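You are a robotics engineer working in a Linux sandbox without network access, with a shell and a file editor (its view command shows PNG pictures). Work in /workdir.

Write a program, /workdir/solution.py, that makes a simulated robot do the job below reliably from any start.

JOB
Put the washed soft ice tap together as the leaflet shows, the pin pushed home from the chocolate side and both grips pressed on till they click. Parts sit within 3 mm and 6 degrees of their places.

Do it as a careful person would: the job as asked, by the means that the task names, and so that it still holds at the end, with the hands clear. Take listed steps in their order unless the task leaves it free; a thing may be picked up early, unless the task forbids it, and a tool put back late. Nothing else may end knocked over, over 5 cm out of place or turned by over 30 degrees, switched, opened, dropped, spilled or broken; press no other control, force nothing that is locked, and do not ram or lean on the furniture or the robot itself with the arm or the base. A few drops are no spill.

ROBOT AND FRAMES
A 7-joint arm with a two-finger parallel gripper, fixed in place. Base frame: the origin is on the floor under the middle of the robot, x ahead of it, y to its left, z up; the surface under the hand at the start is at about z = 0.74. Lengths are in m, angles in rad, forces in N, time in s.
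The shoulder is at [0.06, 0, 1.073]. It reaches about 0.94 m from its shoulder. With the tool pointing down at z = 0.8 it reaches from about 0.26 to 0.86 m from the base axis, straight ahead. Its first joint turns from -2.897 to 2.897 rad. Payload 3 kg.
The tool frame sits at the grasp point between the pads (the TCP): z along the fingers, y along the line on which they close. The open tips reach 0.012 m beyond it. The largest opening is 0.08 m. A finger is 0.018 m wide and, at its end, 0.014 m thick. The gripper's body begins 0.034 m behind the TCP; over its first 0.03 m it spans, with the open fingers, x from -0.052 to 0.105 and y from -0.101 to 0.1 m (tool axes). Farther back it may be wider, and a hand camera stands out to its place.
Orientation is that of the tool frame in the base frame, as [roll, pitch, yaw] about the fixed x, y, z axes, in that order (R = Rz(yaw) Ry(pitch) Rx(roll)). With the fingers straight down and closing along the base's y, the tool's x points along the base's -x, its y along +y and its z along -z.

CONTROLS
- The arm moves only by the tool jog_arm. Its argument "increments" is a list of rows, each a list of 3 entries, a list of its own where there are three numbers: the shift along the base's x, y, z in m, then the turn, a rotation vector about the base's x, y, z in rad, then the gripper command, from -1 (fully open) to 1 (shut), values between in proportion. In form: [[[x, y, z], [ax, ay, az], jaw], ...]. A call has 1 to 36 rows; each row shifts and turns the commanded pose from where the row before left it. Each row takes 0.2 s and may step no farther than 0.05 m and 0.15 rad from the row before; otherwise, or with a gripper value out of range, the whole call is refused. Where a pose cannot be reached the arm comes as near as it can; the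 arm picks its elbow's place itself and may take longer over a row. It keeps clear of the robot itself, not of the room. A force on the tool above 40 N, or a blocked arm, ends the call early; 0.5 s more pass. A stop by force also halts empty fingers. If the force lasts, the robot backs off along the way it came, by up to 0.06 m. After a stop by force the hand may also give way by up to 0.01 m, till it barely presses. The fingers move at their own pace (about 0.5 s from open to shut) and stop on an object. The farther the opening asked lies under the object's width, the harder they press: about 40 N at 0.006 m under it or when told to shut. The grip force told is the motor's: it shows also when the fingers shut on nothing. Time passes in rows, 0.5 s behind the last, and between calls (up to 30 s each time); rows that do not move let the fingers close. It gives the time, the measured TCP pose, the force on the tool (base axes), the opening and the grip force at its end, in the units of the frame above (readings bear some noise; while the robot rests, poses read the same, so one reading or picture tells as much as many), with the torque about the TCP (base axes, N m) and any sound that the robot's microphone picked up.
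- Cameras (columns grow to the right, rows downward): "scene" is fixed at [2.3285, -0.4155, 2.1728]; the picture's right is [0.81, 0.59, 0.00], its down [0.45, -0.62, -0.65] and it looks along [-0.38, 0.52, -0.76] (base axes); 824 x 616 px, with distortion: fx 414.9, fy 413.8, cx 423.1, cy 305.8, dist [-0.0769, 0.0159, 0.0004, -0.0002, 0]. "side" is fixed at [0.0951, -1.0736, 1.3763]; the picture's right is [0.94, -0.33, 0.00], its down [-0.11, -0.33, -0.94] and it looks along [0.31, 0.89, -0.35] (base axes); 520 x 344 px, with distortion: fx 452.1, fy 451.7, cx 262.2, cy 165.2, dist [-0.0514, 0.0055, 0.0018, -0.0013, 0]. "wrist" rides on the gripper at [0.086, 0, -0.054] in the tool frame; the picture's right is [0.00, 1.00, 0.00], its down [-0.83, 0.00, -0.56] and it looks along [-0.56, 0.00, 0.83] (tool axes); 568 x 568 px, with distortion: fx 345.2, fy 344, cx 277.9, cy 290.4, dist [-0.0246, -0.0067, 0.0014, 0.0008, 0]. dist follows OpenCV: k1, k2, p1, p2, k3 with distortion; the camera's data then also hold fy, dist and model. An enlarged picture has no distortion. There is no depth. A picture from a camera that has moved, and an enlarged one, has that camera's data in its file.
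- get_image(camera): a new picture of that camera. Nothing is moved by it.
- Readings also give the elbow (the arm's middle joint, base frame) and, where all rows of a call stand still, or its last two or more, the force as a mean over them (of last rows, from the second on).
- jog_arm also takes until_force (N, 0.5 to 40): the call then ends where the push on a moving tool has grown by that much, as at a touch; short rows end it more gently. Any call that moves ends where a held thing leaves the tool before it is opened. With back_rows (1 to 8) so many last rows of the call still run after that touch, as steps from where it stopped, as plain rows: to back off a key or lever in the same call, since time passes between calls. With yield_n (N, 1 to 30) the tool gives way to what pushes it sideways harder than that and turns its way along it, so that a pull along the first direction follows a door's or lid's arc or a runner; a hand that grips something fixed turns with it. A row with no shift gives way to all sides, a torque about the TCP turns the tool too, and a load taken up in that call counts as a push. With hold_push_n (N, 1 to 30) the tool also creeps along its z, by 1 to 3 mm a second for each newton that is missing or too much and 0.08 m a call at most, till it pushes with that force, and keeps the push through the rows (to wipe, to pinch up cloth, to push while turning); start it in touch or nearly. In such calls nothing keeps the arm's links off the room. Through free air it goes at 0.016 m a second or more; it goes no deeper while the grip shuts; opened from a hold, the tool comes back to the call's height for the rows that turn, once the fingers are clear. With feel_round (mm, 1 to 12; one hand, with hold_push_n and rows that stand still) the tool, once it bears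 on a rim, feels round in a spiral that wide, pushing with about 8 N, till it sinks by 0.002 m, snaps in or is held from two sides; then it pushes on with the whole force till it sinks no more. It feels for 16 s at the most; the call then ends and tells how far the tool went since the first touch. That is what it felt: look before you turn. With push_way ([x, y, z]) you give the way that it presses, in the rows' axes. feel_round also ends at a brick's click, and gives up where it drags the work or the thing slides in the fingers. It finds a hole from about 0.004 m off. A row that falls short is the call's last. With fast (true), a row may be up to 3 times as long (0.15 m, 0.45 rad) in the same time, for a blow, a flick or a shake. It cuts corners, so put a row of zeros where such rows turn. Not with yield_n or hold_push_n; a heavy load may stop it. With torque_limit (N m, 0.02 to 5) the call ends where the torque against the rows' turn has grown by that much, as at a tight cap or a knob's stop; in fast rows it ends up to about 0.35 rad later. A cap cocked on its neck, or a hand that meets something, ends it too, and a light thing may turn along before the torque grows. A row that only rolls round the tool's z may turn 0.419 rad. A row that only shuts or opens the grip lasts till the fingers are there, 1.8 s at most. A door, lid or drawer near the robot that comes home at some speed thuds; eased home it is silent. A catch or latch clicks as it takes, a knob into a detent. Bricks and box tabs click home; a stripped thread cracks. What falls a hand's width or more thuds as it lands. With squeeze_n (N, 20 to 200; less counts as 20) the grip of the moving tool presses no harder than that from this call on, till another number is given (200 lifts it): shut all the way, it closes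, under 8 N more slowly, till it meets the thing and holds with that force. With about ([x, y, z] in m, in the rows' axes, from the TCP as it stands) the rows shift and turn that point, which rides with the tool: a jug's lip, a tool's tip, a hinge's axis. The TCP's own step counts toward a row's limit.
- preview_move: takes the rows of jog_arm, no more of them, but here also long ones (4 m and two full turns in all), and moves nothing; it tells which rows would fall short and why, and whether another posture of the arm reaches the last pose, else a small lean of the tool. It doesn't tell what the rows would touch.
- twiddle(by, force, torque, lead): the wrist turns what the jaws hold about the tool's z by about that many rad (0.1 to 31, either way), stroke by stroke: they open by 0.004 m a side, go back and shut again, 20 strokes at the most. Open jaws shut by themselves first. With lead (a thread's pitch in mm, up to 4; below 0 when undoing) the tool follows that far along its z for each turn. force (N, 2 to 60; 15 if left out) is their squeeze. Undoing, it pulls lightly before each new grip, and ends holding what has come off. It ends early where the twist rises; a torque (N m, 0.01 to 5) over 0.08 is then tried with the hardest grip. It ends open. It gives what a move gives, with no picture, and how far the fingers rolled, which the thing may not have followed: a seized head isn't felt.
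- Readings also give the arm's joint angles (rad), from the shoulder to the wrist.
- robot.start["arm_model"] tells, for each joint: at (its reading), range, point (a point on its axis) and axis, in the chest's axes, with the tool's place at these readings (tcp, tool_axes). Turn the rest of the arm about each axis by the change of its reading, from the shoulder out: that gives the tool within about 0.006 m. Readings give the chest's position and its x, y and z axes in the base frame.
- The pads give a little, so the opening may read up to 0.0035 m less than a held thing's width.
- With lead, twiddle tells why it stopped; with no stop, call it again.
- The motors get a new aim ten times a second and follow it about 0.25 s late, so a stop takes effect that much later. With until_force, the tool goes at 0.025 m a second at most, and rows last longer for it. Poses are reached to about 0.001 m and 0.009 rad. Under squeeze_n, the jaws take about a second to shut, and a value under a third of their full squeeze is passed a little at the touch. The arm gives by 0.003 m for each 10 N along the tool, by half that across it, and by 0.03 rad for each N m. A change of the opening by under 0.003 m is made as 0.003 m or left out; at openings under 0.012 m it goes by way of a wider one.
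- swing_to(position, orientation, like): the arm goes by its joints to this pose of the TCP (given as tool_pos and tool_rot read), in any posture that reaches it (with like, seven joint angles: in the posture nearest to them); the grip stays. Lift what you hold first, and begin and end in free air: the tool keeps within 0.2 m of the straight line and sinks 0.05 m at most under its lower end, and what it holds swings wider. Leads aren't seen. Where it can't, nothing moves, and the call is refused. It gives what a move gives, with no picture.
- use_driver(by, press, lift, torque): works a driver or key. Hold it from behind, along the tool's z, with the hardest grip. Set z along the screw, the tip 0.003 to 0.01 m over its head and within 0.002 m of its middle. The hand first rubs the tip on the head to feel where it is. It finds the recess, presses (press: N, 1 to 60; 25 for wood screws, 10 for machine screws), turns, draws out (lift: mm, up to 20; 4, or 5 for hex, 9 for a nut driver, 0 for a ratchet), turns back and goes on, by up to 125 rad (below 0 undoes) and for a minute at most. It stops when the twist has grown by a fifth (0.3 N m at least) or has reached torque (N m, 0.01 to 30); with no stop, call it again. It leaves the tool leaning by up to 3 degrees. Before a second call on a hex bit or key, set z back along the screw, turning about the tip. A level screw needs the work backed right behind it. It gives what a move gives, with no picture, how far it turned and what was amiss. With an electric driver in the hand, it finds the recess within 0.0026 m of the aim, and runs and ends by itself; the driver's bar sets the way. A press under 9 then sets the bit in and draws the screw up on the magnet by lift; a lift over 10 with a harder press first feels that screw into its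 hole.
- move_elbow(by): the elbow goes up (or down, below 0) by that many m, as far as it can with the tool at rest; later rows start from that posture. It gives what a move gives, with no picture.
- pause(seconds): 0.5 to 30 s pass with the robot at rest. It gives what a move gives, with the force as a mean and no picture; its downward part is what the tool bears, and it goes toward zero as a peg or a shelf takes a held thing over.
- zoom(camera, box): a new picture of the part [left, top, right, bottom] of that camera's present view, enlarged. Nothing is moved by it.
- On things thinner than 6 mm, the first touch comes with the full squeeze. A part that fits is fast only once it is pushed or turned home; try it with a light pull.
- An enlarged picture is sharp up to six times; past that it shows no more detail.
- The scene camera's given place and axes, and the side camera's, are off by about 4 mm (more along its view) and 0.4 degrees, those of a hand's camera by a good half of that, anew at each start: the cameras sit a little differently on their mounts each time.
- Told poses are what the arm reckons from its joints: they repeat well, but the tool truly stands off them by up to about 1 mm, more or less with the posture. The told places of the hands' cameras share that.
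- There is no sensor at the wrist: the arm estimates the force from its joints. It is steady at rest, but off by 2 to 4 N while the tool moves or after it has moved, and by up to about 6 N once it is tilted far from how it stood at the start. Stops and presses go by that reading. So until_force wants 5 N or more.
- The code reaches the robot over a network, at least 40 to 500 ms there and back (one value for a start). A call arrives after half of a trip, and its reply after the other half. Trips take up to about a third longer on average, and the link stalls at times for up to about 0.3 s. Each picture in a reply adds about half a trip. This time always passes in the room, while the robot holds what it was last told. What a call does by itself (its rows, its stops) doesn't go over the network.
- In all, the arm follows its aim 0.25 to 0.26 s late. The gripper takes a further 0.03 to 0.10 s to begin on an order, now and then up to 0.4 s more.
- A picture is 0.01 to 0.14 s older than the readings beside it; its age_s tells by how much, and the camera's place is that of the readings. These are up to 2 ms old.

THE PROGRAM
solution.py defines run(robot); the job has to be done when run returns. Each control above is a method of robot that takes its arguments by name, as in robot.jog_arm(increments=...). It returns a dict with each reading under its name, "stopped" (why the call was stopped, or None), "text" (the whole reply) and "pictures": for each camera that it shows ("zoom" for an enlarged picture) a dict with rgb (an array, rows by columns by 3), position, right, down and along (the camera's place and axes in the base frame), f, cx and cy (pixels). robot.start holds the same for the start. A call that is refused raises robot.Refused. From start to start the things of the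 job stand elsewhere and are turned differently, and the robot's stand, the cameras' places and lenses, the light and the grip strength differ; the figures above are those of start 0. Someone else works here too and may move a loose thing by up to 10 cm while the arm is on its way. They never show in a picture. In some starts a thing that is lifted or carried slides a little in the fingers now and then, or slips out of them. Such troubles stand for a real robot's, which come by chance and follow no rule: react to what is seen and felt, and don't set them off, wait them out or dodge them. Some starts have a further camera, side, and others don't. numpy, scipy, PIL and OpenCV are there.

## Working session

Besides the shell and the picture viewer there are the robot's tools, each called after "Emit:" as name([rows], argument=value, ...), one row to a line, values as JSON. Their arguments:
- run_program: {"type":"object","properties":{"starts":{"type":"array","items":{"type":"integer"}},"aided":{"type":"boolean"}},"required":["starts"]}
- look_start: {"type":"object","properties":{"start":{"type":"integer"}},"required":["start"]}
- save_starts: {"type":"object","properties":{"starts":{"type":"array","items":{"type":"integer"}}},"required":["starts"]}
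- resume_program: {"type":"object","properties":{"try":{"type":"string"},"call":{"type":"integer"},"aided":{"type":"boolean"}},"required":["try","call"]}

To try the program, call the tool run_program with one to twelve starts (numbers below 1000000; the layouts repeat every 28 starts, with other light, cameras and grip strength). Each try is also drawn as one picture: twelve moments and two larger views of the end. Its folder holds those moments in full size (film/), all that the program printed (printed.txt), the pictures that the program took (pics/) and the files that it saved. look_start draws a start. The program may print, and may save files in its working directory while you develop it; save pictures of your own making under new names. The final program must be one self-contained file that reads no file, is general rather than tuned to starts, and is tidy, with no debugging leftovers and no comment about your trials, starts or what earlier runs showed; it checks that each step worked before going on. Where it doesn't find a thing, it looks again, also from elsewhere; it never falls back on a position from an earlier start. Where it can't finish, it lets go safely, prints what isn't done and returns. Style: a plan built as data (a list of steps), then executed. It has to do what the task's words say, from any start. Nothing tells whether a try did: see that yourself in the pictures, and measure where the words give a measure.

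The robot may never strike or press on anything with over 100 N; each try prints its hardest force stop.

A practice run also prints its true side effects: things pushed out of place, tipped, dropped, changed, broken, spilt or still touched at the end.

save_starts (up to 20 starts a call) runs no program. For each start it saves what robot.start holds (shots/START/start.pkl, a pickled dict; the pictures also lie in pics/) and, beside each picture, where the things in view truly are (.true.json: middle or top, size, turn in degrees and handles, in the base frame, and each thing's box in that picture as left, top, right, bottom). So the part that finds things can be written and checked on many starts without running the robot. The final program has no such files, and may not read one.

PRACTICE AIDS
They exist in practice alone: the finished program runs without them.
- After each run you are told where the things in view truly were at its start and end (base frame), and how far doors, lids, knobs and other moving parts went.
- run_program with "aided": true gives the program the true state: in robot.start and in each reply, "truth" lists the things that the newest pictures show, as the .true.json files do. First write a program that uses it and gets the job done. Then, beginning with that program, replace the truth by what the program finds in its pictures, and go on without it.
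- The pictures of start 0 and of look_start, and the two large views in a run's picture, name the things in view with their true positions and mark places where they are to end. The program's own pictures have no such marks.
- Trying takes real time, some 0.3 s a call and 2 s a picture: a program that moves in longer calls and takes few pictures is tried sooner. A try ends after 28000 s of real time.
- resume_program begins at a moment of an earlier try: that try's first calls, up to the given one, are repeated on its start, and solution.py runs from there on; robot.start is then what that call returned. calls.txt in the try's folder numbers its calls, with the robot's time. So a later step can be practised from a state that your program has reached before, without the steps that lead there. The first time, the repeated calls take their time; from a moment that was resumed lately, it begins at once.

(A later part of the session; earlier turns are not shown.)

```bash
cd /workdir; cat src/d_fit.py src/d_search.py
```

```text
# ---------------------------------------------------------------- pictures and model fitting


class View:
    """A picture without distortion, with the camera's pose as told and as calibrated."""

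    def __init__(self, picture, correction=np.eye(4), tint=(0.2, 0.33)):
        self.rgb = np.ascontiguousarray(picture["rgb"])
        self.f, self.centre = picture["f"], np.array([picture["cx"], picture["cy"]])
        if "dist" in picture:
            lens = np.array([[self.f, 0, self.centre[0]], [0, picture["fy"], self.centre[1]], [0, 0, 1]])
            ideal = np.array([[self.f, 0, self.centre[0]], [0, self.f, self.centre[1]], [0, 0, 1]])
            maps = cv2.initUndistortRectifyMap(lens, np.array(picture["dist"], float), None, ideal,
                                               self.rgb.shape[1::-1], cv2.CV_32FC1)
            self.rgb = cv2.remap(self.rgb, *maps, cv2.INTER_LINEAR, borderMode=cv2.BORDER_REPLICATE)
        self.told = frame(picture["along"], picture["down"], picture["position"])
        self.pose = self.told @ correction
        self.size = np.array(self.rgb.shape[1::-1])
        self.blockers = []
        self.tint = tint
        self.smooth = {}

    @property
    def eye(self):
        return self.pose[:3, 3]

    def depth(self, points):
        return (points - self.eye) @ self.pose[:3, 2]

    def project(self, points):
        local = (np.asarray(points) - self.eye) @ self.pose[:3, :3]
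        return self.centre + self.f * local[..., :2] / np.maximum(local[..., 2:], 1e-3)

    def contains(self, pixels, border=2):
        return np.all((pixels >= border) & (pixels <= self.size - 1 - border), -1)

    def rays(self, pixels):
        flat = (np.asarray(pixels) - self.centre) / self.f
        return np.concatenate([flat, np.ones_like(flat[..., :1])], -1) @ self.pose[:3, :3].T

    def on_level(self, pixels, height):
        rays = self.rays(pixels)
        return self.eye + rays * ((height - self.eye[2]) / np.minimum(rays[..., 2:], -1e-3))

    def tones(self, blur):
        """The picture on a scale that shows edges in the dark as well, smoothed."""
        blur = max(0.8, round(blur * 2) / 2)
        if blur not in self.smooth:
            self.smooth[blur] = cv2.GaussianBlur(np.log(self.rgb.astype(np.float32) + 25), (0, 0), blur)
        return self.smooth[blur]

    @cached_property
    def hues(self):
        """Per pixel: red over green, green over blue, and brightness against the whole picture, as logs."""
        red, green, blue = np.log(cv2.GaussianBlur(self.rgb.astype(np.float32), (0, 0), 0.8) + 4).transpose(2, 0, 1)
        return red - green, green - blue, green - np.percentile(green, 65)

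    @cached_property
    def colours(self):
        """For each colour, how well each pixel has it, from 0 to 1. Hues count from that of the table."""
        warm, rich, light = self.hues[0] - self.tint[0], self.hues[1] - self.tint[1], self.hues[2]
        maps = np.zeros((PLAIN + 1, *light.shape), np.float32)
        maps[BLUE] = ramp(warm, -0.28, -0.42) * ramp(rich, -0.25, -0.4)
        maps[RED] = ramp(warm, 0.65, 0.95) * ramp(light + warm, -1.0, -0.6)
        maps[YELLOW] = ramp(rich - 2.5 * np.maximum(warm, 0), 0.15, 0.35) * ramp(warm, -0.35, -0.2) * ramp(light, -1.6, -1.1)
        maps[BROWN] = ramp(warm - 0.25 * np.maximum(rich, 0), 0.1, 0.22) * ramp(light, -0.2, -0.5) * (1 - maps[RED])
        maps[BLACK] = ramp(light + 0.5 * maps[BLUE], -0.55, -0.9) * ramp(warm, 0.4, 0.2)
        maps[BLACK] *= 1 - ramp(warm, -0.4, -0.6) * ramp(rich, -0.25, -0.1)
        pale = ramp(rich + warm, -0.12, -0.24) * (1 - maps[BLUE]) * ramp(warm, -0.6, -0.45)
        maps[WHITE] = np.maximum(pale * ramp(light, -1.1, -0.7), maps[RED])
        maps[STEEL] = np.maximum(pale, 0.5 * maps[BLACK])
        maps[PAPER] = cv2.medianBlur(pale.astype(np.float32), 5)
        maps[WOOD] = ramp(np.abs(warm), 0.11, 0.07) * ramp(np.abs(rich), 0.18, 0.12) * ramp(light, -0.55, -0.4)
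        return maps

    def cover(self, solids, at, grown):
        """The pixels that these pieces cover, with a border of so many m."""
        covered = np.zeros(self.size[::-1], np.uint8)
        for solid in solids:
            corners = apply(at, solid.corners)
            depth = self.depth(corners)
            if depth.max() > 0.01:
                outline = cv2.convexHull(self.project(corners).clip(-2e4, 2e4).astype(np.int32))
                cv2.fillConvexPoly(covered, outline, 1)
                border = int(min(2 * grown * self.f / max(depth.mean(), 0.03), 100))
                cv2.polylines(covered, [outline], True, 1, border + 1)
        return covered > 0


def ramp(values, none, full):
    return np.clip((values - none) / (full - none), 0, 1)


def sample(image, pixels):
    pixels = pixels.astype(np.float32)
    return cv2.remap(image, pixels[..., 0], pixels[..., 1], cv2.INTER_LINEAR, borderMode=cv2.BORDER_REPLICATE)


@dataclass
class Match:
    """Model edge points in one view, and how far across the edge the picture has each, in m."""
    points: np.ndarray
    across: np.ndarray
    offset: np.ndarray
    weight: np.ndarray


def match_edges(view, shape, at, reach, blockers=()):
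    """Search the picture for the model's edges, so far to either side of them."""
    points, ways, out, colours = shape.lines(at, view.eye, [*view.blockers, *blockers])
    pixels = view.project(points)
    tangent = view.project(points + 0.1 * MM * ways) - pixels
    scale = view.f / np.maximum(view.depth(points), 0.01)
    keep = view.contains(pixels, 4) & (np.linalg.norm(tangent, axis=1) > 0.03 * MM * scale)
    if keep.sum() < 8:
        return None
    points, pixels, tangent, scale = points[keep], pixels[keep], unit(tangent[keep]), scale[keep]
    out, colours = view.project(points + 0.1 * MM * out[keep]) - pixels, colours[keep]
    normal = tangent[:, ::-1] * (1, -1)
    normal *= np.where(np.sum(normal * out, 1) < 0, -1, 1)[:, None]
    span = max(reach * np.median(scale), 3.0)
    stride = max(span / 14, 0.7)
    steps = np.arange(-int(span / stride) - 2, int(span / stride) + 3) * stride
    image = view.tones(0.8 * stride)
    line = pixels[:, None] + steps[:, None] * normal[:, None]
    side = max(1.5, 0.35 * MM * np.median(scale))
    profile = sum(sample(image, line + k * side * tangent[:, None]) for k in (-1, 0, 1)) / 3
    slope = np.linalg.norm(profile[:, 2:] - profile[:, :-2], axis=2)
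    before, here, after, steps = slope[:, :-2], slope[:, 1:-1], slope[:, 2:], steps[2:-2]
    peaks = (here >= before) & (here > after)
    merit = peaks * np.sqrt(np.minimum(here, 0.5)) * np.exp(-0.5 * (steps / (0.7 * span)) ** 2)
    beside = max(0.7 * MM * np.median(scale), 2.0) * normal[:, None]
    for colour in set(colours) - {PLAIN, STEEL}:
        rows = (colours == colour) & out.any(1)
        if rows.any():
            inner, outer = (sample(view.colours[colour], line[rows, 2:-2] + k * beside[rows]) for k in (-1, 1))
            merit[rows] *= 0.35 + np.maximum(inner - outer, -0.25)
    pick = np.arange(len(points)), merit.argmax(1)
    bend = np.minimum(before[pick] - 2 * here[pick] + after[pick], -1e-6)
    found = steps[pick[1]] + stride * np.clip(0.5 * (before[pick] - after[pick]) / bend, -0.5, 0.5)
    weight = peaks[pick] * np.clip((here[pick] - 0.015) / 0.06, 0, 1)
    slant = np.sum(normal * (pixels - view.centre), 1) / view.f
    across = np.column_stack([normal, -slant]) @ view.pose[:3, :3].T
    return Match(points, across, found / scale, weight)


def robust(residual, width):
    return np.clip(1 - (residual / width) ** 2, 0, 1) ** 2


def motion_rows(match, about):
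    """How the matched points' offsets change as the thing shifts and turns about a point."""
    return np.hstack([match.across, np.cross(match.points - about, match.across)])


def spring(places=(10, 10, 10), degrees=(20, 20, 20), axes=np.eye(3)):
    """The stiffness that stands for a pose known within so many mm and degrees, along the given axes."""
    both = np.kron(np.eye(2), axes)
    return both @ np.diag(np.r_[np.array(places) * MM, np.radians(degrees)] ** -2.0) @ both.T


FREE = spring()
ON_THE_TABLE = spring((15, 15, 0.01), (0.01, 0.01, 10))


def fit(views, shape, at, reaches, stiffness=FREE, about=None, blockers=()):
    """The pose near the given one that lays the model's edges on those of the pictures.

    The edges are sought within each of the reaches (mm) in turn; a spring holds the pose at a point.
    """
    pivot = shift(shape.middle if about is None else apply(inverse(at), about))
    first = now = at @ pivot
    for reach in np.array(reaches) * MM:
        matches = [match_edges(view, shape, now @ inverse(pivot), reach, blockers) for view in views]
        matches = [match for match in matches if match is not None]
        if not matches:
            break
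        rows = np.vstack([motion_rows(match, now[:3, 3]) for match in matches])
        offset = np.concatenate([match.offset for match in matches])
        weight = np.concatenate([match.weight * 30 / max(len(match.weight), 300) for match in matches])
        weight /= max(0.35 * reach, 0.15 * MM) ** 2
        step, pull = np.zeros(6), stiffness @ difference(first, now)
        for width in (1.5, 1.0, 0.7, 0.5):
            trust = weight * robust(offset - rows @ step, max(width * reach, 0.25 * MM))
            step = np.linalg.solve(rows.T @ (rows * trust[:, None]) + stiffness, rows.T @ (trust * offset) + pull)
        now = nudge(now, step)
    return now @ inverse(pivot)


def agreement(views, shape, at, tolerance=0.5, blockers=()):
    """The share of the model's edges that the pictures show within so many mm."""
    matches = [match_edges(view, shape, at, 2.5 * tolerance * MM, blockers) for view in views]
    hits = [match.weight * robust(match.offset, 2 * tolerance * MM) for match in matches if match is not None]
    return float(np.concatenate(hits).mean()) if hits else 0.0


def best_fit(views, shape, starts, reaches, stiffness=FREE, about=None, blockers=(), enough=1.0):
    """Of the fits from these starts, the one that agrees best, or the first that agrees well enough; and how well."""
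    best = (None, 0.0)
    for start in starts:
        at = fit(views, shape, start, reaches, stiffness, about, blockers)
        quality = agreement(views, shape, at, max(0.5, 0.6 * reaches[-1]), blockers)
        if best[0] is None or quality > best[1]:
            best = (at, quality)
        if quality > enough:
            break
    return best


def calibrate(views, shape, at):
    """An upright thing's pose and the hand camera's true place on its mount, from fits in single views; or None."""
    centred = at @ shift(shape.middle)
    normal, right = np.zeros((12, 12)), np.zeros(12)
    normal[6:, 6:] = np.diag(np.r_[[2 * MM] * 3, [0.004] * 3] ** -2.0)
    normal[3, 3] = normal[4, 4] = 0.001 ** -2
    right[3:5] = normal[3, 3] * np.cross(at[:3, 2], Z)[:2]
    used = 0
    for view in views:
        view.pose = view.told
        sideways = [view.told[:3, :2] @ (x, y) for x in (0, 5 * MM, -5 * MM) for y in (0, 5 * MM, -5 * MM)]
        seen, quality = best_fit([view], shape, [shift(step) @ at for step in sideways], (6, 4, 3, 2, 1.2, 0.7, 0.4),
                                 spring((6, 6, 6), (0.4, 0.4, 1.2)), enough=0.7)
        if quality < 0.45:
            continue
        match = match_edges(view, shape, seen, 0.6 * MM)
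        rows = motion_rows(match, centred[:3, 3])
        spread = np.linalg.inv(rows.T @ (rows * match.weight[:, None]) / (1.5 * MM) ** 2 + FREE)
        weight = np.linalg.inv(spread + np.diag(np.r_[[0.3 * MM] * 3, [0.001] * 3] ** 2))
        axes = view.told[:3, :3]
        effect = np.block([[np.eye(3), np.zeros((3, 3)), -axes, cross_matrix(centred[:3, 3] - view.eye) @ axes],
                           [np.zeros((3, 3)), np.eye(3), np.zeros((3, 3)), -axes]])
        normal += effect.T @ weight @ effect
        right += effect.T @ weight @ difference(seen @ shift(shape.middle), centred)
        used += 1
    if used < 3:
        return None
    step = np.linalg.solve(normal, right)
    return nudge(centred, step[:6]) @ shift(-shape.middle), nudge(np.eye(4), step[6:])


# ---------------------------------------------------------------- searching pictures by colour


def evidence(view, known):
    """Per colour and pixel: 1 where it shows, -2 on bare ground, 0 on the fingers, known things and the picture's rim."""
    unknown = np.ones(view.size[::-1], bool)
    for shape, at in [*view.blockers, *known]:
        unknown &= ~view.cover(shape.solids, at, 1.5 * MM)
    unknown[[0, -1]] = unknown[:, [0, -1]] = False
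    ground = np.maximum(view.colours[WOOD], view.colours[BLUE])
    return (view.colours - (1 - view.colours) * (0.4 + 1.6 * ground)) * unknown


def colour_scores(views, maps, shape, poses, near):
    """How much of its own colours the shape covers at each of the poses; about 1 at best if it is near this place."""
    points = (apply_each(poses, shape.dots[:, :3]) - near).astype(np.float32)
    normals = (shape.dots[:, 3:6] @ poses[:, :3, :3].transpose(0, 2, 1)).astype(np.float32)
    colours, total = shape.dots[:, 6].astype(int), 0
    for view, colour_map in zip(views, maps):
        sight = (view.eye - near).astype(np.float32) - points
        size = np.maximum(np.einsum("nki,nki->nk", normals, sight), 0) * np.einsum("nki,nki->nk", sight, sight) ** -1.5
        pixels = (view.project(points + near) + 0.5).clip(0, view.size - 1).astype(int)
        total += np.sum(size * colour_map[colours, pixels[..., 1], pixels[..., 0]], 1) * np.sum((view.eye - near) ** 2)
    return 4 * total / (len(colours) * len(views))


def pose_distances(shape, poses, other, turned):
    """How far a shape's points lie apart between each of the poses and another; turned shapes may spin."""
    marks = shape.middle + shape.radius * (np.array([Z, -Z]) if turned else np.vstack([np.eye(3), -np.eye(3)]))
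    return np.linalg.norm(apply_each(poses, marks) - apply(other, marks), axis=2).max(1)


def distinct(shape, poses, scores, count, turned, apart=0.45):
    """The indices of the best poses that differ from one another."""
    scores, chosen = scores.copy(), []
    while len(chosen) < count and scores.max() > -np.inf:
        chosen.append(scores.argmax())
        scores[pose_distances(shape, poses, poses[chosen[-1]], turned) < apart * shape.radius] = -np.inf
    return chosen


def colour_search(views, maps, kind, poses, spread, keep, floor=None):
    """Let the best of these poses climb by ever smaller random steps; gives poses and scores, best first.

    A part may turn any way and stays above the floor; without a floor the thing only slides and spins.
    """
    random, shape, anchor = np.random.default_rng(0), kind.shape, kind.anchor
    sizes = np.r_[[spread] * 3, [min(1.2 * spread / shape.radius, 0.25)] * 3]
    sizes *= (1, 1, 0, 0, 0, 1) if floor is None else 1

    def stepped(parents, steps):
        moved = parents @ shift(anchor)
        moved[:, :3, :3] = turn(steps[:, 3:]) @ moved[:, :3, :3]
        moved[:, :3, 3] += steps[:, :3]
        moved = moved @ shift(-anchor)
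        if floor is not None:
            moved[:, 2, 3] = np.maximum(moved[:, 2, 3], floor - (moved[:, 2, :3] @ shape.dots[:, :3].T).min(1))
        return moved

    poses = stepped(np.asarray(poses), np.zeros((len(poses), 6)))
    near = np.median(apply_each(poses, anchor[None])[:, 0], 0)
    for count, scales in ((3 * keep, (1, 1, 0.8, 0.8)), (keep, (0.8, 0.6, 0.6, 0.5, 0.4, 0.3, 0.2, 0.15)), (keep, ())):
        scores = colour_scores(views, maps, shape, poses, near)
        chosen = distinct(shape, poses, scores, count, kind.turned)
        poses, scores = poses[chosen], scores[chosen]
        for scale in scales:
            steps = random.normal(size=(len(poses), 30, 6)) * sizes * scale
            children = stepped(np.repeat(poses, 30, 0), steps.reshape(-1, 6))
            best = np.argsort(-colour_scores(views, maps, shape, children, near).reshape(-1, 30))[:, :5]
            poses = stepped(poses, np.take_along_axis(steps, best[..., None], 1).mean(1))
    return poses, scores


def blobs(view, colour_map, level, thinnest):
    """Patches of a colour that are so many m thick at least: places on that level, areas in m², pixel masks."""
    scale = view.f / (view.eye[2] - level)
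    size = max(2, round(thinnest * scale))
    mask = cv2.morphologyEx((colour_map > 0).astype(np.uint8), cv2.MORPH_OPEN, np.ones((size, size), np.uint8))
    count, labels, stats, centres = cv2.connectedComponentsWithStats(mask)
    places = view.on_level(centres, level)
    areas = stats[:, cv2.CC_STAT_AREA] * (view.depth(places) / view.f) ** 2
    return [(places[k], areas[k], labels == k) for k in 1 + np.argsort(-areas[1:])[:30]]


def attitudes(turned):
    """Rotations that are spread over all the ways a part can lie."""
    if turned:
        return [np.eye(4), spin(X, 180), *(spin(Z, yaw) @ spin(X, tilt)
                                           for tilt in (45, 90, 135) for yaw in range(0, 360, 20))]
    faces = [np.eye(4), *(spin(X, tilt) for tilt in range(45, 360, 45)), *(spin(Y, tilt) for tilt in (90, -90)),
             *(spin(Y, lean) @ spin(X, tilt) for lean in (45, -45) for tilt in range(0, 360, 90))]
    return [spin(Z, yaw) @ face for face in faces for yaw in range(0, 360, 20)]


def likely_middles(views, maps, kind, place, reach, floor):
    """Points round a place that have the part's colour in all the views, over about the part's thickness."""
    axes = np.arange(-reach, reach, 3 * MM), np.arange(-reach, reach, 3 * MM), np.arange(0, 0.09, 3 * MM)
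    grid = np.stack(np.meshgrid(*axes, indexing="ij"), -1) + (place[0], place[1], max(floor, place[2] - 0.045))
    filled = np.ones(grid.shape[:3], np.float32)
    for view, colour_map in zip(views, maps):
        pixels = (view.project(grid) + 0.5).clip(0, view.size - 1).astype(int)
        filled *= (colour_map[kind.colour, pixels[..., 1], pixels[..., 0]] + 0.4).clip(0, 1)
    filled = ndimage.gaussian_filter(filled, 2.5)
    peaks = np.argwhere((filled == ndimage.maximum_filter(filled, 5)) & (filled > 0.35 * filled.max()))
    return [grid[tuple(peak)] for peak in sorted(peaks, key=lambda peak: -filled[tuple(peak)])[:4]]


def recognise(views, kind, place, reach, floor, known):
    """The pose of a part that lies near a place, and how well the pictures bear it out."""
    shape, maps = kind.shape, [evidence(view, known) for view in views]
    middles = likely_middles(views, maps, kind, place, reach, floor)
    seeds = [shift(middle) @ attitude @ shift(-kind.anchor) for attitude in attitudes(kind.turned) for middle in middles]
    if not seeds:
        return None, 0.0
    poses, scores = colour_search(views, maps, kind, seeds, 6 * MM, 10, floor)
    poses = poses[scores > max(0.6 * scores[0], 0.1)][:8]
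    if kind.turned:
        flip = shift(shape.middle) @ spin(X, 180) @ shift(-shape.middle)
        poses = [*poses, *(at @ flip for at in poses[:2])]
    return best_fit(views, shape, poses, (5, 3.5, 2.5, 1.5, 1, 0.6), blockers=known)
```

```bash
cd /workdir; cat src/e_arm.py src/f_room.py src/g_scene.py
```

```text
# ---------------------------------------------------------------- the robot's controls

WIDEST = 80 * MM


class Trouble(Exception):
    """Something didn't go as planned; the step may be tried again."""


class Arm:
    """The arm, the jaws and the hand's camera, worked by poses."""

    def __init__(self, robot):
        self.robot, self.reading = robot, robot.start
        self.kinematics = Kinematics(robot.start)
        self.aim, self.asked = self.tool, self.width
        self.lens = View(robot.start["pictures"]["wrist"])
        self.mounts = [inverse(self.tool) @ self.lens.told]

    @property
    def tool(self):
        return pose(Rotation.from_euler("xyz", self.reading["tool_rot"]).as_matrix(), self.reading["tool_pos"])

    @property
    def mount(self):
        """The hand camera's told pose in the tool's frame, as a mean over all pictures."""
        return nudge(self.mounts[0], np.mean([difference(mount, self.mounts[0]) for mount in self.mounts], 0))

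    @property
    def joints(self):
        return np.array(self.reading["joint angles"])

    @property
    def width(self):
        return self.reading["grip_width"]

    @property
    def force(self):
        return np.array(self.reading["force"])

    def rows(self, steps, **options):
        jaw = float(np.clip(1 - 2 * self.asked / WIDEST, -1, 1))
        increments = [[step[:3].tolist(), step[3:].tolist(), jaw] for step in steps]
        self.reading = self.robot.jog_arm(increments=increments, **options)

    def jaws(self, opening):
        self.asked = min(opening, WIDEST)
        self.rows(np.zeros((1, 6)))

    def jog(self, target, pace=12 * MM, **options):
        """Go straight to the target at so many m a row; tell whether nothing stopped the move."""
        whole = difference(target, self.aim)
        count = int(max(np.linalg.norm(whole[:3]) / pace, np.linalg.norm(whole[3:]) / 0.1) + 0.999)
        for done in range(0, count, 36):
            self.rows([whole / count] * min(count - done, 36), **options)
            if self.reading["stopped"]:
                self.settle(whole)
                return False
        self.aim = target
        return True

    def settle(self, step):
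        """Take over the commanded pose that a stop has left."""
        if "row's line" in self.reading["stopped"]:
            share = (self.tool[:3, 3] - self.aim[:3, 3]) @ step[:3] / max(step[:3] @ step[:3], 1e-12)
            self.aim = nudge(self.aim, share * step)
        else:
            self.aim = self.tool

    def swing(self, target, joints):
        orientation = Rotation.from_matrix(target[:3, :3]).as_euler("xyz")
        try:
            self.reading = self.robot.swing_to(position=target[:3, 3].tolist(), orientation=orientation.tolist(),
                                               like=joints.tolist())
        except self.robot.Refused as refusal:
            raise Trouble(f"the arm refused a move: {refusal}") from refusal
        self.aim = self.tool if self.reading["stopped"] else target
        if self.reading["stopped"]:
            raise Trouble(f"a move was stopped: {self.reading['stopped']}")

    def picture(self, around=None):
        """The hand camera's picture; if points are given, enlarged to a square that holds them."""
        if around is None:
            picture = self.robot.get_image(camera="wrist")["pictures"]["wrist"]
        else:
            self.lens.pose = self.tool @ self.mount
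            pixels, size = self.lens.project(around), self.lens.size.min()
            side = int(np.clip(np.ptp(pixels, axis=0).max(), size / 6, size))
            corner = ((pixels.min(0) + pixels.max(0) - side) / 2).clip(0, self.lens.size - side).astype(int)
            box = [*corner.tolist(), *(corner + side).tolist()]
            picture = self.robot.zoom(camera="wrist", box=box)["pictures"]["zoom"]
        self.mounts.append(inverse(self.tool) @ frame(picture["along"], picture["down"], picture["position"]))
        return picture


# ---------------------------------------------------------------- keeping clear of things

FINGER = [Solid(piece, PLAIN) for piece in finger_pieces(1, 0)]
PALM = [Solid(piece, PLAIN) for piece in (
    [(x * half, y * 102, z) for z, half in ((-34, 19), (-60, 25), (-100, 33)) for x in (-1, 1) for y in (-1, 1)],
    box((-53, 0), (-17, 17), (-80, -44)),
    box((0, 111), (-17, 17), (-110, -45)),
    lathe([(55, -100), (90, -125), (90, -175)], 10))]
SIGHT = 40 * MM


def hand_corners(opening):
    finger = np.vstack([solid.corners for solid in FINGER]) + Y * opening / 2
    return np.vstack([finger, finger * (1, -1, 1), *(solid.corners for solid in PALM)])


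def hand_distance(points, opening, fingers=True):
    """How near the nearest of these points, given in the tool's frame, comes to the hand."""
    if not len(points):
        return SIGHT
    folded = np.column_stack([points[:, 0], np.abs(points[:, 1]) - opening / 2, points[:, 2]])
    return min([solid.distance(points).min() for solid in PALM]
               + [solid.distance(folded).min() for solid in FINGER if fingers])


class Obstacles:
    """The table and some things on it, for telling how far the robot would keep from them, up to SIGHT."""

    def __init__(self, table, things):
        self.table, self.things = table, list(things)
        self.cloud = np.vstack([np.zeros((1, 3)), *(apply(at, shape.cloud) for shape, at in self.things)])
        self.tree = cKDTree(self.cloud)

    def point_gaps(self, points):
        gaps = np.minimum(points[..., 2] - self.table, SIGHT)
        for shape, at in self.things:
            local = apply(inverse(at), points)
            near = np.all((local > shape.corners.min(0) - SIGHT) & (local < shape.corners.max(0) + SIGHT), -1)
            near &= gaps > 0
            if near.any():
                gaps[near] = np.minimum(gaps[near], shape.distance(local[near]))
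        return gaps

    def hand_gaps(self, tools, opening, load=None):
        """For each tool pose the gap round the hand and round its load, a cloud in the tool's frame."""
        tools, corners = np.asarray(tools), hand_corners(opening)
        gaps = self.point_gaps(apply_each(tools, corners if load is None else np.vstack([corners, load]))).min(1)
        low, high = corners.min(0) - SIGHT / 2, corners.max(0) + SIGHT / 2
        for k in np.flatnonzero(gaps > 0):
            local = (self.cloud - tools[k, :3, 3]) @ tools[k, :3, :3]
            local = local[np.all((local > low) & (local < high), 1)]
            gaps[k] = min(gaps[k], hand_distance(local, opening))
        return gaps

    def link_gaps(self, joint_points):
        """For each posture the gap round the forearm and the wrist."""
        elbow, wrist, flange = joint_points[:, 3], joint_points[:, 5], joint_points[:, 6]
        balls = np.stack([elbow, (2 * elbow + wrist) / 3, (elbow + 2 * wrist) / 3, wrist, flange], 1)
        gaps = np.minimum(self.tree.query(balls)[0], balls[..., 2] - self.table)
        return np.minimum((gaps - np.array([90, 100, 125, 115, 85]) * MM).min(1), SIGHT)


def find_route(kinematics, obstacles, joints, goal, goal_joints, opening, load=None):
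    """Poses and postures to swing through, clear of everything and no higher than need be, or None."""
    def gaps(postures):
        tools, points, _ = kinematics.forward(postures)
        return tools, np.minimum(obstacles.hand_gaps(tools, opening, load), obstacles.link_gaps(points))

    def passable(first, last):
        count = int(np.abs(last - first) @ (0.8, 0.8, 0.6, 0.6, 0.3, 0.35, 0.15) / (12 * MM)) + 3
        share = np.linspace(0, 1, count)
        tools, room = gaps(first + share[:, None] * (last - first))
        places = tools[:, :3, 3]
        travelled = np.linalg.norm(np.diff(apply_each(tools, hand_corners(opening)), axis=0), axis=2).max(1)
        travelled = np.r_[0, np.cumsum(travelled)]
        needed = np.minimum(room[0] + 0.1 * travelled, room[-1] + 0.1 * (travelled[-1] - travelled)) - 2 * MM
        stray = np.linalg.norm(places - places[0] - share[:, None] * (places[-1] - places[0]), axis=1).max()
        sag = min(places[0, 2], places[-1, 2]) - places[:, 2].min()
        return np.all(room >= np.minimum(needed, 18 * MM)) and stray < 0.15 and sag < 0.035

    def raised(tool, posture):
        inward = unit((kinematics.shoulder - tool[:3, 3]) * (1, 1, 0))
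        return [(shift(up * Z + back * inward) @ tool, posture)
                for up, back in ((0.04, 0), (0.09, 0), (0.08, 0.06), (0.16, 0.04), (0.16, 0.16), (0.26, 0.2))]

    start = kinematics.forward(joints)[0][0]
    if passable(joints, goal_joints):
        return [(goal, goal_joints)]
    stops = raised(start, joints) + raised(goal, goal_joints)
    for share, up, reach in itertools.product((0.5, 0.25, 0.75), (0.25, 0.38), (0.45,)):
        posture = joints + share * (goal_joints - joints)
        tool = kinematics.forward(posture)[0][0]
        place = kinematics.shoulder * (1, 1, 0) + reach * heading(posture[0]) + (obstacles.table + up) * Z
        stops.append((pose(tool[:3, :3], place), posture))
    postures, reached = kinematics.solve(*zip(*stops), settle=0.3)
    usable = reached & (kinematics.margin(postures) > 0.05) & (gaps(postures)[1] > 10 * MM)
    nodes = [(start, joints), *((stop[0], posture) for stop, posture, ok in zip(stops, postures, usable) if ok),
             (goal, goal_joints)]
    queue, visited = [(0.0, [0])], set()
    while queue:
        queue.sort()
        cost, path = queue.pop(0)
        here = path[-1]
        if here in visited or (here and not passable(nodes[path[-2]][1], nodes[here][1])):
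            continue
        if here == len(nodes) - 1:
            return [nodes[k] for k in path[1:]]
        visited.add(here)
        queue += [(cost + 0.05 + np.linalg.norm(node[0][:3, 3] - nodes[here][0][:3, 3]), [*path, k])
                  for k, node in enumerate(nodes) if k not in visited]
    return None


# ---------------------------------------------------------------- what stands where


def placed(things):
    return [(thing.kind.shape, thing.at) for thing in things]


def find_standing(views, kind, level, known):
    """The pose of a big thing that stands on the table, and how well its edges agree."""
    shape, maps = kind.shape, [evidence(view, known) for view in views]
    places = [place for view, colours in zip(views, maps)
              for place, area, _ in blobs(view, colours[kind.colour], level + shape.middle[2] / 2, 12 * MM)[:3]
              if area > 0.12 * shape.mean_outline and np.linalg.norm(place[:2]) < 1.15]
    steps = 0.35 * shape.radius * np.array([-1, 0, 1])
    seeds = [shift((place[0] + x, place[1] + y, level)) @ spin(Z, yaw)
             for place, x, y, yaw in itertools.product(places, steps, steps, range(0, 360, 20))]
    if kind is LEAFLET:
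        seeds = [seed for seed in seeds if angle(seed[:3, 1], seed[:3, 3] * (1, 1, 0)) < 1.0]
    if not seeds:
        return None, 0.0
    poses, scores = colour_search(views, maps, kind, seeds, 0.1 * shape.radius, 4)
    poses = poses[scores > max(0.6 * scores[0], 0.08)]
    if kind.colour == BLUE and len(poses):
        poses = np.array([at @ spin(Z, yaw) for at in poses for yaw in range(0, 360, 90)])
        poses = poses[distinct(shape, poses, -np.arange(len(poses), dtype=float), 8, False)]
    return best_fit(views, shape, poses, (12, 9, 6, 4, 2.5), ON_THE_TABLE, blockers=known)


class Scene:
    """What is known of the things on the table, and the moves that go by it."""

    def __init__(self, arm):
        self.arm, self.kinematics = arm, arm.kinematics
        self.things, self.overview = [], []
        self.table, self.correction = 0.74, np.eye(4)
        self.held, self.wary = None, True
        pixels = np.mgrid[0:arm.lens.size[0]:4, 0:arm.lens.size[1]:4].reshape(2, -1).T
        under = np.linalg.norm((arm.lens.on_level(pixels, self.table) - arm.tool[:3, 3])[:, :2], axis=1) < 0.13
        self.tint = [np.median(hue[pixels[under, 1], pixels[under, 0]]) for hue in arm.lens.hues[:2]]

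    def the(self, kind):
        return next((thing for thing in self.things if thing.kind is kind), None)

    def others(self, *things):
        return placed(thing for thing in self.things if thing not in things)

    def obstacles(self, *but):
        """While a part's place is in doubt, the whole table counts as high as the tallest part."""
        return Obstacles(self.table + (0.08 if self.wary else 0), self.others(*but))

    @property
    def load(self):
        return None if self.held is None else apply(self.held.at, self.held.kind.shape.cloud[::6])

    def travel(self, goal, joints):
        """Swing to a pose on a route that is clear of everything known."""
        route = find_route(self.kinematics, self.obstacles(), self.arm.joints, goal, joints, self.arm.width, self.load)
        if route is None:
            raise Trouble("no clear way for the arm")
        for tool, posture in route:
            self.arm.swing(tool, posture)

    def view(self, middle=None, radius=0.0):
        """A picture from where the hand is, enlarged round a place if one is given."""
        rim = None if middle is None else middle + radius * np.vstack([np.eye(3), -np.eye(3)]) @ self.camera[:3, :3].T
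        view = View(self.arm.picture(rim), self.correction, self.tint)
        view.blockers = [(fingers_shape(round(self.arm.width, 3)), self.arm.tool)]
        return view

    @property
    def camera(self):
        return self.arm.tool @ self.arm.mount

    def aimed_at(self, target, distance, bearing, tilt):
        """The tool pose whose camera looks at the target along this bearing, so far off the vertical."""
        along = heading(bearing) * np.sin(tilt) - Z * np.cos(tilt)
        down = heading(bearing) * np.cos(tilt) + Z * np.sin(tilt)
        return frame(along, down, target - distance * along) @ inverse(self.arm.mount)

    def look(self, target, radius, distance, earlier=(), along=None, subject=()):
        """Take a picture of a place from a free line of sight that differs from earlier ones, or lies along a way."""
        choices = list(itertools.product((1, 1.3), np.radians(np.arange(0, 360, 22.5)), np.radians((15, 30, 42, 54))))
        tools = np.array([self.aimed_at(target, far * distance, bearing, tilt) for far, bearing, tilt in choices])
        eyes = (tools @ self.arm.mount)[:, :3, 3]
        postures, margins = self.kinematics.postures(tools)
        merits = 2 * np.minimum(margins, 0.3) - 0.12 * np.abs(postures - self.arm.joints).sum(1)
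        merits -= [2 * (far - 1) + abs(tilt - 0.6) for far, _, tilt in choices]
        if earlier:
            merits += 3 * np.min([np.minimum(angle(eyes - target, view.eye - target), 1.0) for view in earlier], 0)
        if along is not None:
            merits -= 3 * angle(target - eyes, along)
        obstacles, others = self.obstacles(), self.others(*subject)
        usable = (margins > 0.08) & (obstacles.hand_gaps(tools, self.arm.width) > 20 * MM)
        usable &= obstacles.link_gaps(self.kinematics.forward(postures)[1]) > 15 * MM
        probes = target + 0.3 * radius * np.vstack([X, -X, Y, -Y, Z / 2, 0 * Z])
        for k in np.flatnonzero(usable):
            merits[k] -= sum(4 * shape.hides(at, eyes[k], probes).mean() for shape, at in others
                             if np.linalg.norm(at[:3, 3] - target) < shape.radius + distance)
        for k in sorted(np.flatnonzero(usable), key=lambda k: -merits[k])[:3]:
            with suppress(Trouble):
                self.travel(tools[k], postures[k])
                return self.view(target, radius)
        raise Trouble("no place to look from")

    def look_over(self, bearing):
        """A picture of the whole table at this bearing, from high up."""
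        for reach, tilt in ((0.65, 17), (0.6, 20), (0.55, 25)):
            target = self.kinematics.shoulder * (1, 1, 0) + reach * heading(bearing) + self.table * Z
            tool = self.aimed_at(target, 0.48, bearing, np.radians(tilt))
            postures, margins = self.kinematics.postures([tool])
            if margins[0] > 0.05:
                with suppress(Trouble):
                    self.travel(tool, postures[0])
                    self.overview.append(self.view())
                    return

    def bearing(self, place):
        way = np.asarray(place) - self.kinematics.shoulder
        return np.arctan2(way[..., 1], way[..., 0])

    def first_bearing(self):
        """Where the blue boards show in the first pictures; failing that, where the hand is."""
        places = []
        for picture in self.arm.robot.start["pictures"].values():
            view = View(picture)
            places += [place for place, area, _ in blobs(view, view.colours[BLUE] - 0.5, self.table, 20 * MM)
                       if 0.004 < area < 0.04 and 0.4 < np.linalg.norm(place[:2]) < 0.95]
        bearings = self.bearing(places or [self.arm.tool[:3, 3]])
        return (bearings.min() + bearings.max()) / 2

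    def find_fixture(self, *kinds):
        """Place, by the overview, that one of these big things whose edges agree best."""
        known = placed(thing for thing in self.things if thing.kind in FIXTURES and thing.kind not in kinds)
        found = [(*find_standing(self.overview, kind, self.table, known), kind) for kind in kinds]
        at, quality, kind = max(found, key=lambda result: result[1])
        if quality > 0.2:
            self.things = [thing for thing in self.things if thing.kind not in kinds] + [Thing(kind, at)]
        return kind

    def find_fixtures(self, block=True):
        self.find_fixture(LEAFLET)
        if block:
            self.find_fixture(BLOCK)
            self.find_fixture(LEAFLET)
        self.find_fixture(VALVE_BOARD if self.find_fixture(LEVER_BOARD, VALVE_BOARD) is LEVER_BOARD else LEVER_BOARD)

    def survey(self):
        """Look the table over till the block is found, and then to both sides of it."""
        first = self.first_bearing()
        for offset in (0, 0.45, -0.45, 0.9, -0.9, 1.35, -1.35):
            self.look_over(first + offset)
            self.find_fixtures()
            if self.the(BLOCK):
                break
        else:
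            raise Trouble("the tap block is nowhere to be seen")
        middle = self.bearing(self.the(BLOCK).middle)
        for bearing in middle + np.array([0, 0.42, -0.42]):
            if np.abs(self.bearing([view.eye for view in self.overview]) - bearing).min() > 0.2:
                self.look_over(bearing)
        self.find_fixtures()

    def measure_block(self):
        """Look at the block from all round, which also shows how the camera truly sits on the hand."""
        block, views = self.the(BLOCK), []
        for _ in range(5):
            views.append(self.look(apply(block.at, (0, 0, 0.085)), 0.085, 0.24, views, subject=[block]))
        result = calibrate(views, BLOCK.shape, block.at)
        if result is None:
            raise Trouble("the tap block doesn't look as it should")
        block.at, self.correction = result
        self.table = block.at[2, 3]
        for view in self.overview:
            view.pose = view.told @ self.correction
        self.find_fixtures(block=False)


FIXTURES = (LEAFLET, BLOCK, LEVER_BOARD, VALVE_BOARD)
```

```bash
cd /workdir; cat dev.py; cat tail_data.py; cat t12.py; cat t10.py; cat mont.py
```

```text
import glob,json,pickle,time,sys,os
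for _f in sorted(glob.glob('/workdir/src/[a-y]_*.py')): exec(compile(open(_f).read(),_f,'exec'))
from mont import mont
np.set_printoptions(precision=2,suppress=True,linewidth=200)
def loadpic(f):
    d=json.load(open(f[:-4]+'.json')); d['rgb']=cv2.imread(f)[:,:,::-1].copy(); return d
def overlay(view,things,scale=1,flip=True,col=(0,255,0)):
    im=cv2.resize(view.rgb[:,:,::-1],None,fx=scale,fy=scale,interpolation=cv2.INTER_CUBIC).copy()
    for shape,at in things:
        p,w,o,c=shape.lines(at,view.eye,view.blockers)
        for u in (view.project(p)+0.5)*scale-0.5:
            if abs(u).max()<5000: cv2.circle(im,(int(round(u[0]*16)),int(round(u[1]*16))),14,col,-1,cv2.LINE_AA,4)
    return im[::-1,::-1].copy() if flip else im
def tpose(c,yaw,mid): return shift(c)@spin(Z,yaw)@shift(-np.array(mid))

PAL=np.array([(255,255,255),(150,150,150),(0,230,255),(20,70,150),(255,0,255),(0,0,255),(200,100,0),(60,110,60),(0,0,0),(0,0,0)],np.uint8)
def classim(v,flip=True):
    c=v.colours.copy(); c[STEEL]*=0.8; c[RED]*=1.1; c[PLAIN]=0.5; c[PAPER]=0; im=PAL[c.argmax(0)]
    return im[::-1,::-1].copy() if flip else im
def M(o): return pose(Rotation.from_euler('xyz',o['tool_rot']).as_matrix(),o['tool_pos'])
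def truths(s):
    out=[]
    for k in (s%28,s%28+28):
        for f in glob.glob(f'/workdir/shots/{k}/pics/*.true.json'):
            for t in json.load(open(f))['things']:
                if not any(u['name']==t['name'] and np.linalg.norm(np.subtract(u['centre'],t['centre']))<0.004 for u in out): out.append(t)
    return out
def dataset(s):
    d=sorted(glob.glob(f'/workdir/runs/*_start{s}/data.pkl'))[-1]; D=pickle.load(open(d,'rb')); d=os.path.dirname(d)
    for e,f in zip(D['log'],sorted(glob.glob(f"{d}/pics/*.png"))[-len(D['log']):]):
        v=View(loadpic(f),D['corr'],D['tint']); v.blockers=[(fingers_shape(round(e['width'],3)),e['tool'])]; v.tool=e['tool']; e['view']=v
    K={k.name:k for k in FIXTURES}; D['things']=[Thing(K[n],at) for n,at in D['things']]
    D['over']=[e['view'] for e in D['log'] if e['tag']=='over']; D['block']=[e['view'] for e in D['log'] if e['tag']=='block']
    P=[e for e in D['log'] if isinstance(e['tag'],dict)]
    D['parts']=[(P[k]['tag'],[P[k]['view'],P[k+1]['view']]) for k in range(0,len(P),2)]
    return D
KINDS={'draw valve':VALVE,'vanilla lever':VANILLA,'chocolate lever':CHOCOLATE,'pivot pin':PIN,'lever grip':GRIP}
class Mock:
    class Refused(Exception): pass
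    def __init__(s,n):
        s.start=pickle.load(open(f'/workdir/shots/{n}/start.pkl','rb')); s.o=dict(s.start); s.K=Kinematics(s.start); s.log=[]
    def put(s,T,q):
        s.o=dict(s.o,tool_pos=T[:3,3].tolist(),tool_rot=Rotation.from_matrix(T[:3,:3]).as_euler('xyz').tolist(),stopped=None); s.o['joint angles']=list(q); return s.o
    def swing_to(s,position,orientation,like):
        s.log.append('swing'); return s.put(pose(Rotation.from_euler('xyz',orientation).as_matrix(),position),like)

import pickle, time
class Spy:
    def __init__(s, robot):
        s.r, s.start, s.Refused, s.truth, s.n = robot, robot.start, robot.Refused, [], 0
        s.note(robot.start)
    def note(s, o):
        for t in o.get('truth') or []:
            s.truth = [u for u in s.truth if not (u['name'] == t['name'] and np.linalg.norm(np.subtract(u['centre'], t['centre'])) < 0.004)] + [t]
    def __getattr__(s, name):
        def call(**k):
            o = getattr(s.r, name)(**k); s.note(o); s.n += 1
            return o
        return call
def run(robot):
    robot = Spy(robot); arm = Arm(robot); sc = Scene(arm); log = []; t0=time.process_time()
    view = sc.view
    def spy_view(*a):
        v = view(*a); log.append(dict(call=robot.n, tool=arm.tool, width=arm.width, tag=tag)); return v
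    sc.view = spy_view
    tag = 'over'; sc.survey()
    tag = 'block'; sc.measure_block()
    rnd = np.random.default_rng(1)
    parts = [t for t in robot.truth if t['name'] in ('draw valve', 'vanilla lever', 'chocolate lever', 'pivot pin', 'lever grip')]
    for t in sorted(parts, key=lambda t: sc.bearing(t['centre'])):
        tag = t; views = []
        c = np.array(t['centre']) + np.r_[rnd.normal(size=2) * 0.008, 0]; c[2] = sc.table + 0.03
        for k in range(2):
            views.append(sc.look(c, 0.09 if 'pin' in t['name'] else 0.07, 0.22, views))
    pickle.dump(dict(log=log, things=[(t.kind.name, t.at) for t in sc.things], corr=sc.correction, tint=sc.tint, truth=robot.truth, table=sc.table, mounts=arm.mounts), open('data.pkl', 'wb'))
    print(len(parts), [t.kind.name[:5] for t in sc.things], round(sc.table,4), round(time.process_time()-t0))
from dev import *
ims=[];res={}
for s in map(int,sys.argv[1:]):
    D=dataset(s); known=placed(t for t in D['things'] if t.kind.colour!=BLUE); out=f'{s}:'
    for i,(t,vs) in enumerate(D['parts']):
        k=KINDS[t['name']]; t0=time.time()
        others=[(KINDS[u['name']].shape,tpose(u['centre'],0,KINDS[u['name']].shape.middle)) for u,_ in D['parts'] if u is not t and u['name']==t['name'] and u['tilt']==0]
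        c=np.array(t['centre'])
        if k is PIN: c=c+0.054*heading(np.radians(t['yaw']))
        at,q=recognise(vs,k,np.r_[c[:2]+0.008,0.77],0.04,D['table'],known+others)
        if at is None: e=np.ones(3); tilt=0
        else: e=apply(at,k.shape.middle)-t['centre']-Z*(D['table']-0.74); tilt=np.degrees(angle(at[:3,2],Z))
        bad=np.linalg.norm(e)>0.003 or abs(tilt-(90 if k is PIN else t['tilt']))>5
        out+=f" {k.name[:4]} {q:.2f}"+(f" BAD{(e*1000).round()} {tilt:.0f}/{t['tilt']}" if bad else '')
        res[s,i]=(at,q,bad)
        if bad:
            for v in vs: ims+=[overlay(v,[(k.shape,at)] if at is not None else []),classim(v)]
    print(out,round(time.time()-t0,1),flush=True)
pickle.dump(res,open('res.pkl','wb'))
if ims: mont(ims[:32],'v/a.png',8,size=(240,240))
from dev import *
for s in (0,1,2,4,6,7,8,9,11,13,16,17,18):
    t0=time.time();D=dataset(s); t=[t for t in D['truth'] if 'block' in t['name']][0]; T=tpose(t['centre'][:2]+[0.74],t['yaw'],[0,0,0])
    sc=Scene(Arm(Mock(s))); sc.overview=D['over']
    for v in D['over']: v.pose=v.told
    sc.find_fixtures(); a0=sc.the(BLOCK).at
    at,c=calibrate(D['block'],BLOCK.shape,a0)
    for v in D['block']: v.pose=v.told@c
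    sc.correction=c; sc.table=at[2,3]
    for v in D['over']: v.pose=v.told@c
    sc.the(BLOCK).at=at; sc.find_fixtures(False)
    out=''
    for th in sc.things:
        t=[t for t in D['truth']+truths(s) if th.kind.name in t['name']]
        if t and th.kind is not BLOCK: out+=f" {th.kind.name[:5]} {((th.at[:2,3]-t[0]['centre'][:2])*1000).round()} {(np.degrees(np.arctan2(th.at[1,0],th.at[0,0]))-t[0]['yaw']+180)%360-180:.0f}"
    print(s,difference(c,np.eye(4))*1000,difference(at,T)[[0,1,2,5]]*1000,np.array([agreement([v],BLOCK.shape,at,0.3) for v in D['block']]),out,round(time.time()-t0))
    f=sorted(glob.glob(f'/workdir/runs/*_start{s}/data.pkl'))[-1]; E=pickle.load(open(f,'rb')); E['corr']=c; E['table']=at[2,3]; E['things']=[(t.kind.name,t.at) for t in sc.things]; pickle.dump(E,open(f,'wb'))
import sys,cv2,numpy as np
def mont(files,out,cols,size=None,labels=None):
    ims=[cv2.imread(f) if isinstance(f,str) else f for f in files]
    if size: ims=[cv2.resize(i,size,interpolation=cv2.INTER_AREA if i.shape[1]>size[0] else cv2.INTER_CUBIC) for i in ims]
    h=max(i.shape[0] for i in ims); w=max(i.shape[1] for i in ims)
    rows=(len(ims)+cols-1)//cols
    M=np.zeros((rows*h,cols*w,3),np.uint8)
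    for k,i in enumerate(ims):
        i=i.copy()
        if labels: cv2.putText(i,str(labels[k]),(5,20),0,0.6,(0,255,0),2)
        M[k//cols*h:k//cols*h+i.shape[0],k%cols*w:k%cols*w+i.shape[1]]=i
    cv2.imwrite(out,M)
if __name__=='__main__':
    mont(sys.argv[3:],sys.argv[1],int(sys.argv[2]))
```

View /workdir/start0/pics/000_side.png

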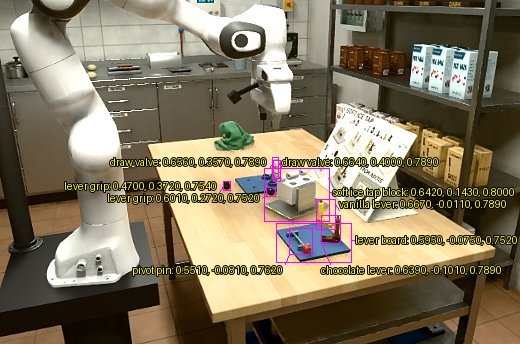

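```bash
cd /workdir; ls runs | tr '\n' ' '; ls runs/012_start16 | head -20; cat summ.txt | head -60
```

```text
003_start0 004_start0 005_start0 006_start0 007_start0 007_start13 007_start19 007_start2 008_start0 008_start1 008_start2 008_start3 008_start4 008_start5 008_start6 008_start7 008_start8 008_start9 009_start0 010_start0 011_start0 011_start1 012_start11 012_start13 012_start15 012_start16 012_start17 012_start18 012_start2 012_start4 012_start6 012_start7 012_start8 012_start9 calls.txt
data.pkl
film
film.png
pics
printed.txt
solution.py
== 0 [0.4941, 0.0032, 1.0833] [3.141, 0.0, 3.139] ['scene', 'wrist', 'side'] [-0.0001, 0.0001, 1.073]
    chocolate lever [0.639, -0.101, 0.789] [0.018, 0.054, 0.078] 63.0 0 [0.75, 0.828]
    draw valve [0.656, 0.357, 0.789] [0.024, 0.024, 0.078] 0.0 0 [0.75, 0.828]
    draw valve [0.664, 0.4, 0.789] [0.024, 0.024, 0.078] -123.0 0 [0.75, 0.828]
    lever board [0.595, -0.075, 0.752] [0.17, 0.15, 0.024] -90.0 0 [0.74, 0.764]
    lever grip [0.47, 0.372, 0.754] [0.025, 0.025, 0.028] 79.0 180 [0.74, 0.768]
    lever grip [0.601, 0.272, 0.752] [0.025, 0.025, 0.028] 166.0 87 [0.737, 0.767]
    pivot pin [0.551, -0.081, 0.762] [0.129, 0.018, 0.018] -90.0 11 [0.751, 0.773]
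    soft ice tap block [0.642, 0.143, 0.8] [0.17, 0.13, 0.119] -161.0 0 [0.74, 0.859]
    vanilla lever [0.667, -0.011, 0.789] [0.018, 0.054, 0.078] -145.0 0 [0.75, 0.828]
== 1 [0.1542, 0.534, 1.0562] [3.142, 0.0, 3.141] ['scene', 'wrist', 'side'] [0.0001, -0.0, 1.0731]
    chocolate lever [0.574, 0.434, 0.789] [0.018, 0.054, 0.078] -139.0 0 [0.75, 0.828]
    draw valve [0.071, 0.759, 0.752] [0.024, 0.024, 0.078] -136.0 90 [0.738, 0.766]
    draw valve [0.309, 0.764, 0.752] [0.024, 0.024, 0.078] -45.0 90 [0.735, 0.768]
    lever grip [0.145, 0.694, 0.764] [0.025, 0.025, 0.028] -110.0 0 [0.75, 0.778]
    lever grip [0.197, 0.643, 0.764] [0.025, 0.025, 0.028] -98.0 0 [0.75, 0.778]
    pivot pin [0.473, 0.377, 0.762] [0.129, 0.018, 0.018] -55.0 11 [0.751, 0.773]
    soft ice tap block [0.365, 0.644, 0.8] [0.17, 0.13, 0.119] 54.0 0 [0.74, 0.859]
    valve board [0.198, 0.714, 0.751] [0.15, 0.15, 0.022] -45.0 0 [0.74, 0.762]
    vanilla lever [0.505, 0.454, 0.789] [0.018, 0.054, 0.078] -55.0 0 [0.75, 0.828]
== 2 [0.0428, 0.4868, 1.0765] [-3.142, 0.0, -3.14] ['scene', 'wrist', 'side'] [0.0, -0.0001, 1.073]
    chocolate lever [0.626, 0.455, 0.789] [0.018, 0.054, 0.078] 68.0 0 [0.75, 0.828]
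    draw valve [0.148, 0.822, 0.752] [0.024, 0.024, 0.078] 39.0 90 [0.737, 0.767]
    draw valve [0.245, 0.734, 0.789] [0.024, 0.024, 0.078] 38.0 0 [0.75, 0.828]
    lever grip [0.114, 0.739, 0.752] [0.025, 0.025, 0.028] -43.0 87 [0.737, 0.767]
    lever grip [0.177, 0.694, 0.764] [0.025, 0.025, 0.028] 127.0 0 [0.75, 0.778]
    pivot pin [0.517, 0.403, 0.762] [0.129, 0.018, 0.018] -45.0 11 [0.751, 0.773]
    soft ice tap block [0.438, 0.626, 0.8] [0.17, 0.13, 0.119] 27.0 0 [0.74, 0.859]
    vanilla lever [0.483, 0.561, 0.759] [0.018, 0.054, 0.078] 133.0 75 [0.74, 0.778]
== 3 [0.2777, 0.3934, 1.1289] [3.142, -0.002, 3.138] ['scene', 'wrist', 'side'] [0.0, -0.0, 1.0729]
    chocolate lever [0.562, -0.098, 0.789] [0.018, 0.054, 0.078] -97.0 0 [0.75, 0.828]
    draw valve [0.515, 0.485, 0.752] [0.024, 0.024, 0.078] 0.0 90 [0.738, 0.766]
    draw valve [0.6, 0.292, 0.789] [0.024, 0.024, 0.078] -15.0 0 [0.75, 0.828]
    lever grip [0.391, 0.424, 0.752] [0.025, 0.025, 0.028] 89.0 87 [0.735, 0.769]
    lever grip [0.508, 0.381, 0.764] [0.025, 0.025, 0.028] -91.0 0 [0.75, 0.778]
    pivot pin [0.495, -0.065, 0.762] [0.129, 0.018, 0.018] -97.0 11 [0.751, 0.773]
    soft ice tap block [0.573, 0.156, 0.8] [0.17, 0.13, 0.119] 62.0 0 [0.74, 0.859]
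    vanilla lever [0.556, -0.034, 0.789] [0.018, 0.054, 0.078] 53.0 0 [0.75, 0.828]
== 4 [0.4411, -0.2019, 1.0595] [-3.141, 0.0, 3.142] ['scene', 'wrist', 'side'] [-0.0, -0.0, 1.0731]
    chocolate lever [0.608, -0.093, 0.789] [0.018, 0.054, 0.078] 172.0 0 [0.75, 0.828]
    draw valve [0.548, 0.389, 0.789] [0.024, 0.024, 0.078] 36.0 0 [0.75, 0.828]
    draw valve [0.65, 0.445, 0.789] [0.024, 0.024, 0.078] -144.0 0 [0.75, 0.828]
    lever board [0.579, -0.08, 0.752] [0.17, 0.15, 0.024] -94.0 0 [0.74, 0.764]
    lever grip [0.57, 0.332, 0.764] [0.025, 0.025, 0.028] 156.0 0 [0.75, 0.778]
    lever grip [0.746, 0.319, 0.752] [0.025, 0.025, 0.028] -107.0 88 [0.734, 0.77]
    pivot pin [0.535, -0.082, 0.762] [0.129, 0.018, 0.018] -94.0 11 [0.751, 0.773]
    soft ice tap block [0.64, 0.169, 0.8] [0.17, 0.13, 0.119] -76.0 0 [0.74, 0.859]
    vanilla lever [0.657, 0.058, 0.748] [0.018, 0.054, 0.078] -130.0 92 [0.737, 0.759]
== 5 [0.0786, 0.45, 1.0828] [-3.141, 0.0, -3.141] ['scene', 'wrist', 'side'] [-0.0001, -0.0, 1.0731]
    chocolate lever [0.515, 0.397, 0.789] [0.018, 0.054, 0.078] -172.0 0 [0.75, 0.828]
    draw valve [0.173, 0.722, 0.789] [0.024, 0.024, 0.078] 27.0 0 [0.75, 0.828]
    draw valve [0.295, 0.561, 0.752] [0.024, 0.024, 0.078] 45.0 90 [0.738, 0.766]
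    lever grip [0.178, 0.656, 0.764] [0.025, 0.025, 0.028] -157.0 0 [0.75, 0.778]
    lever grip [0.235, 0.677, 0.764] [0.025, 0.025, 0.028] -116.0 0 [0.75, 0.778]
    pivot pin [0.51, 0.329, 0.762] [0.129, 0.018, 0.018] -49.0 11 [0.751, 0.773]
    soft ice tap block [0.438, 0.616, 0.8] [0.17, 0.13, 0.119] -151.0 0 [0.74, 0.859]
    valve board [0.233, 0.679, 0.751] [0.15, 0.15, 0.022] -45.0 0 [0.74, 0.762]
    vanilla lever [0.57, 0.43, 0.789] [0.018, 0.054, 0.078] -3.0 0 [0.75, 0.828]
== 6 [0.3915, 0.1526, 1.0708] [3.14, 0.0, 3.142] ['scene', 'wrist', 'side'] [-0.0002, 0.0001, 1.073]
    chocolate lever [0.595, 0.443, 0.789] [0.018, 0.054, 0.078] -144.0 0 [0.75, 0.828]
```

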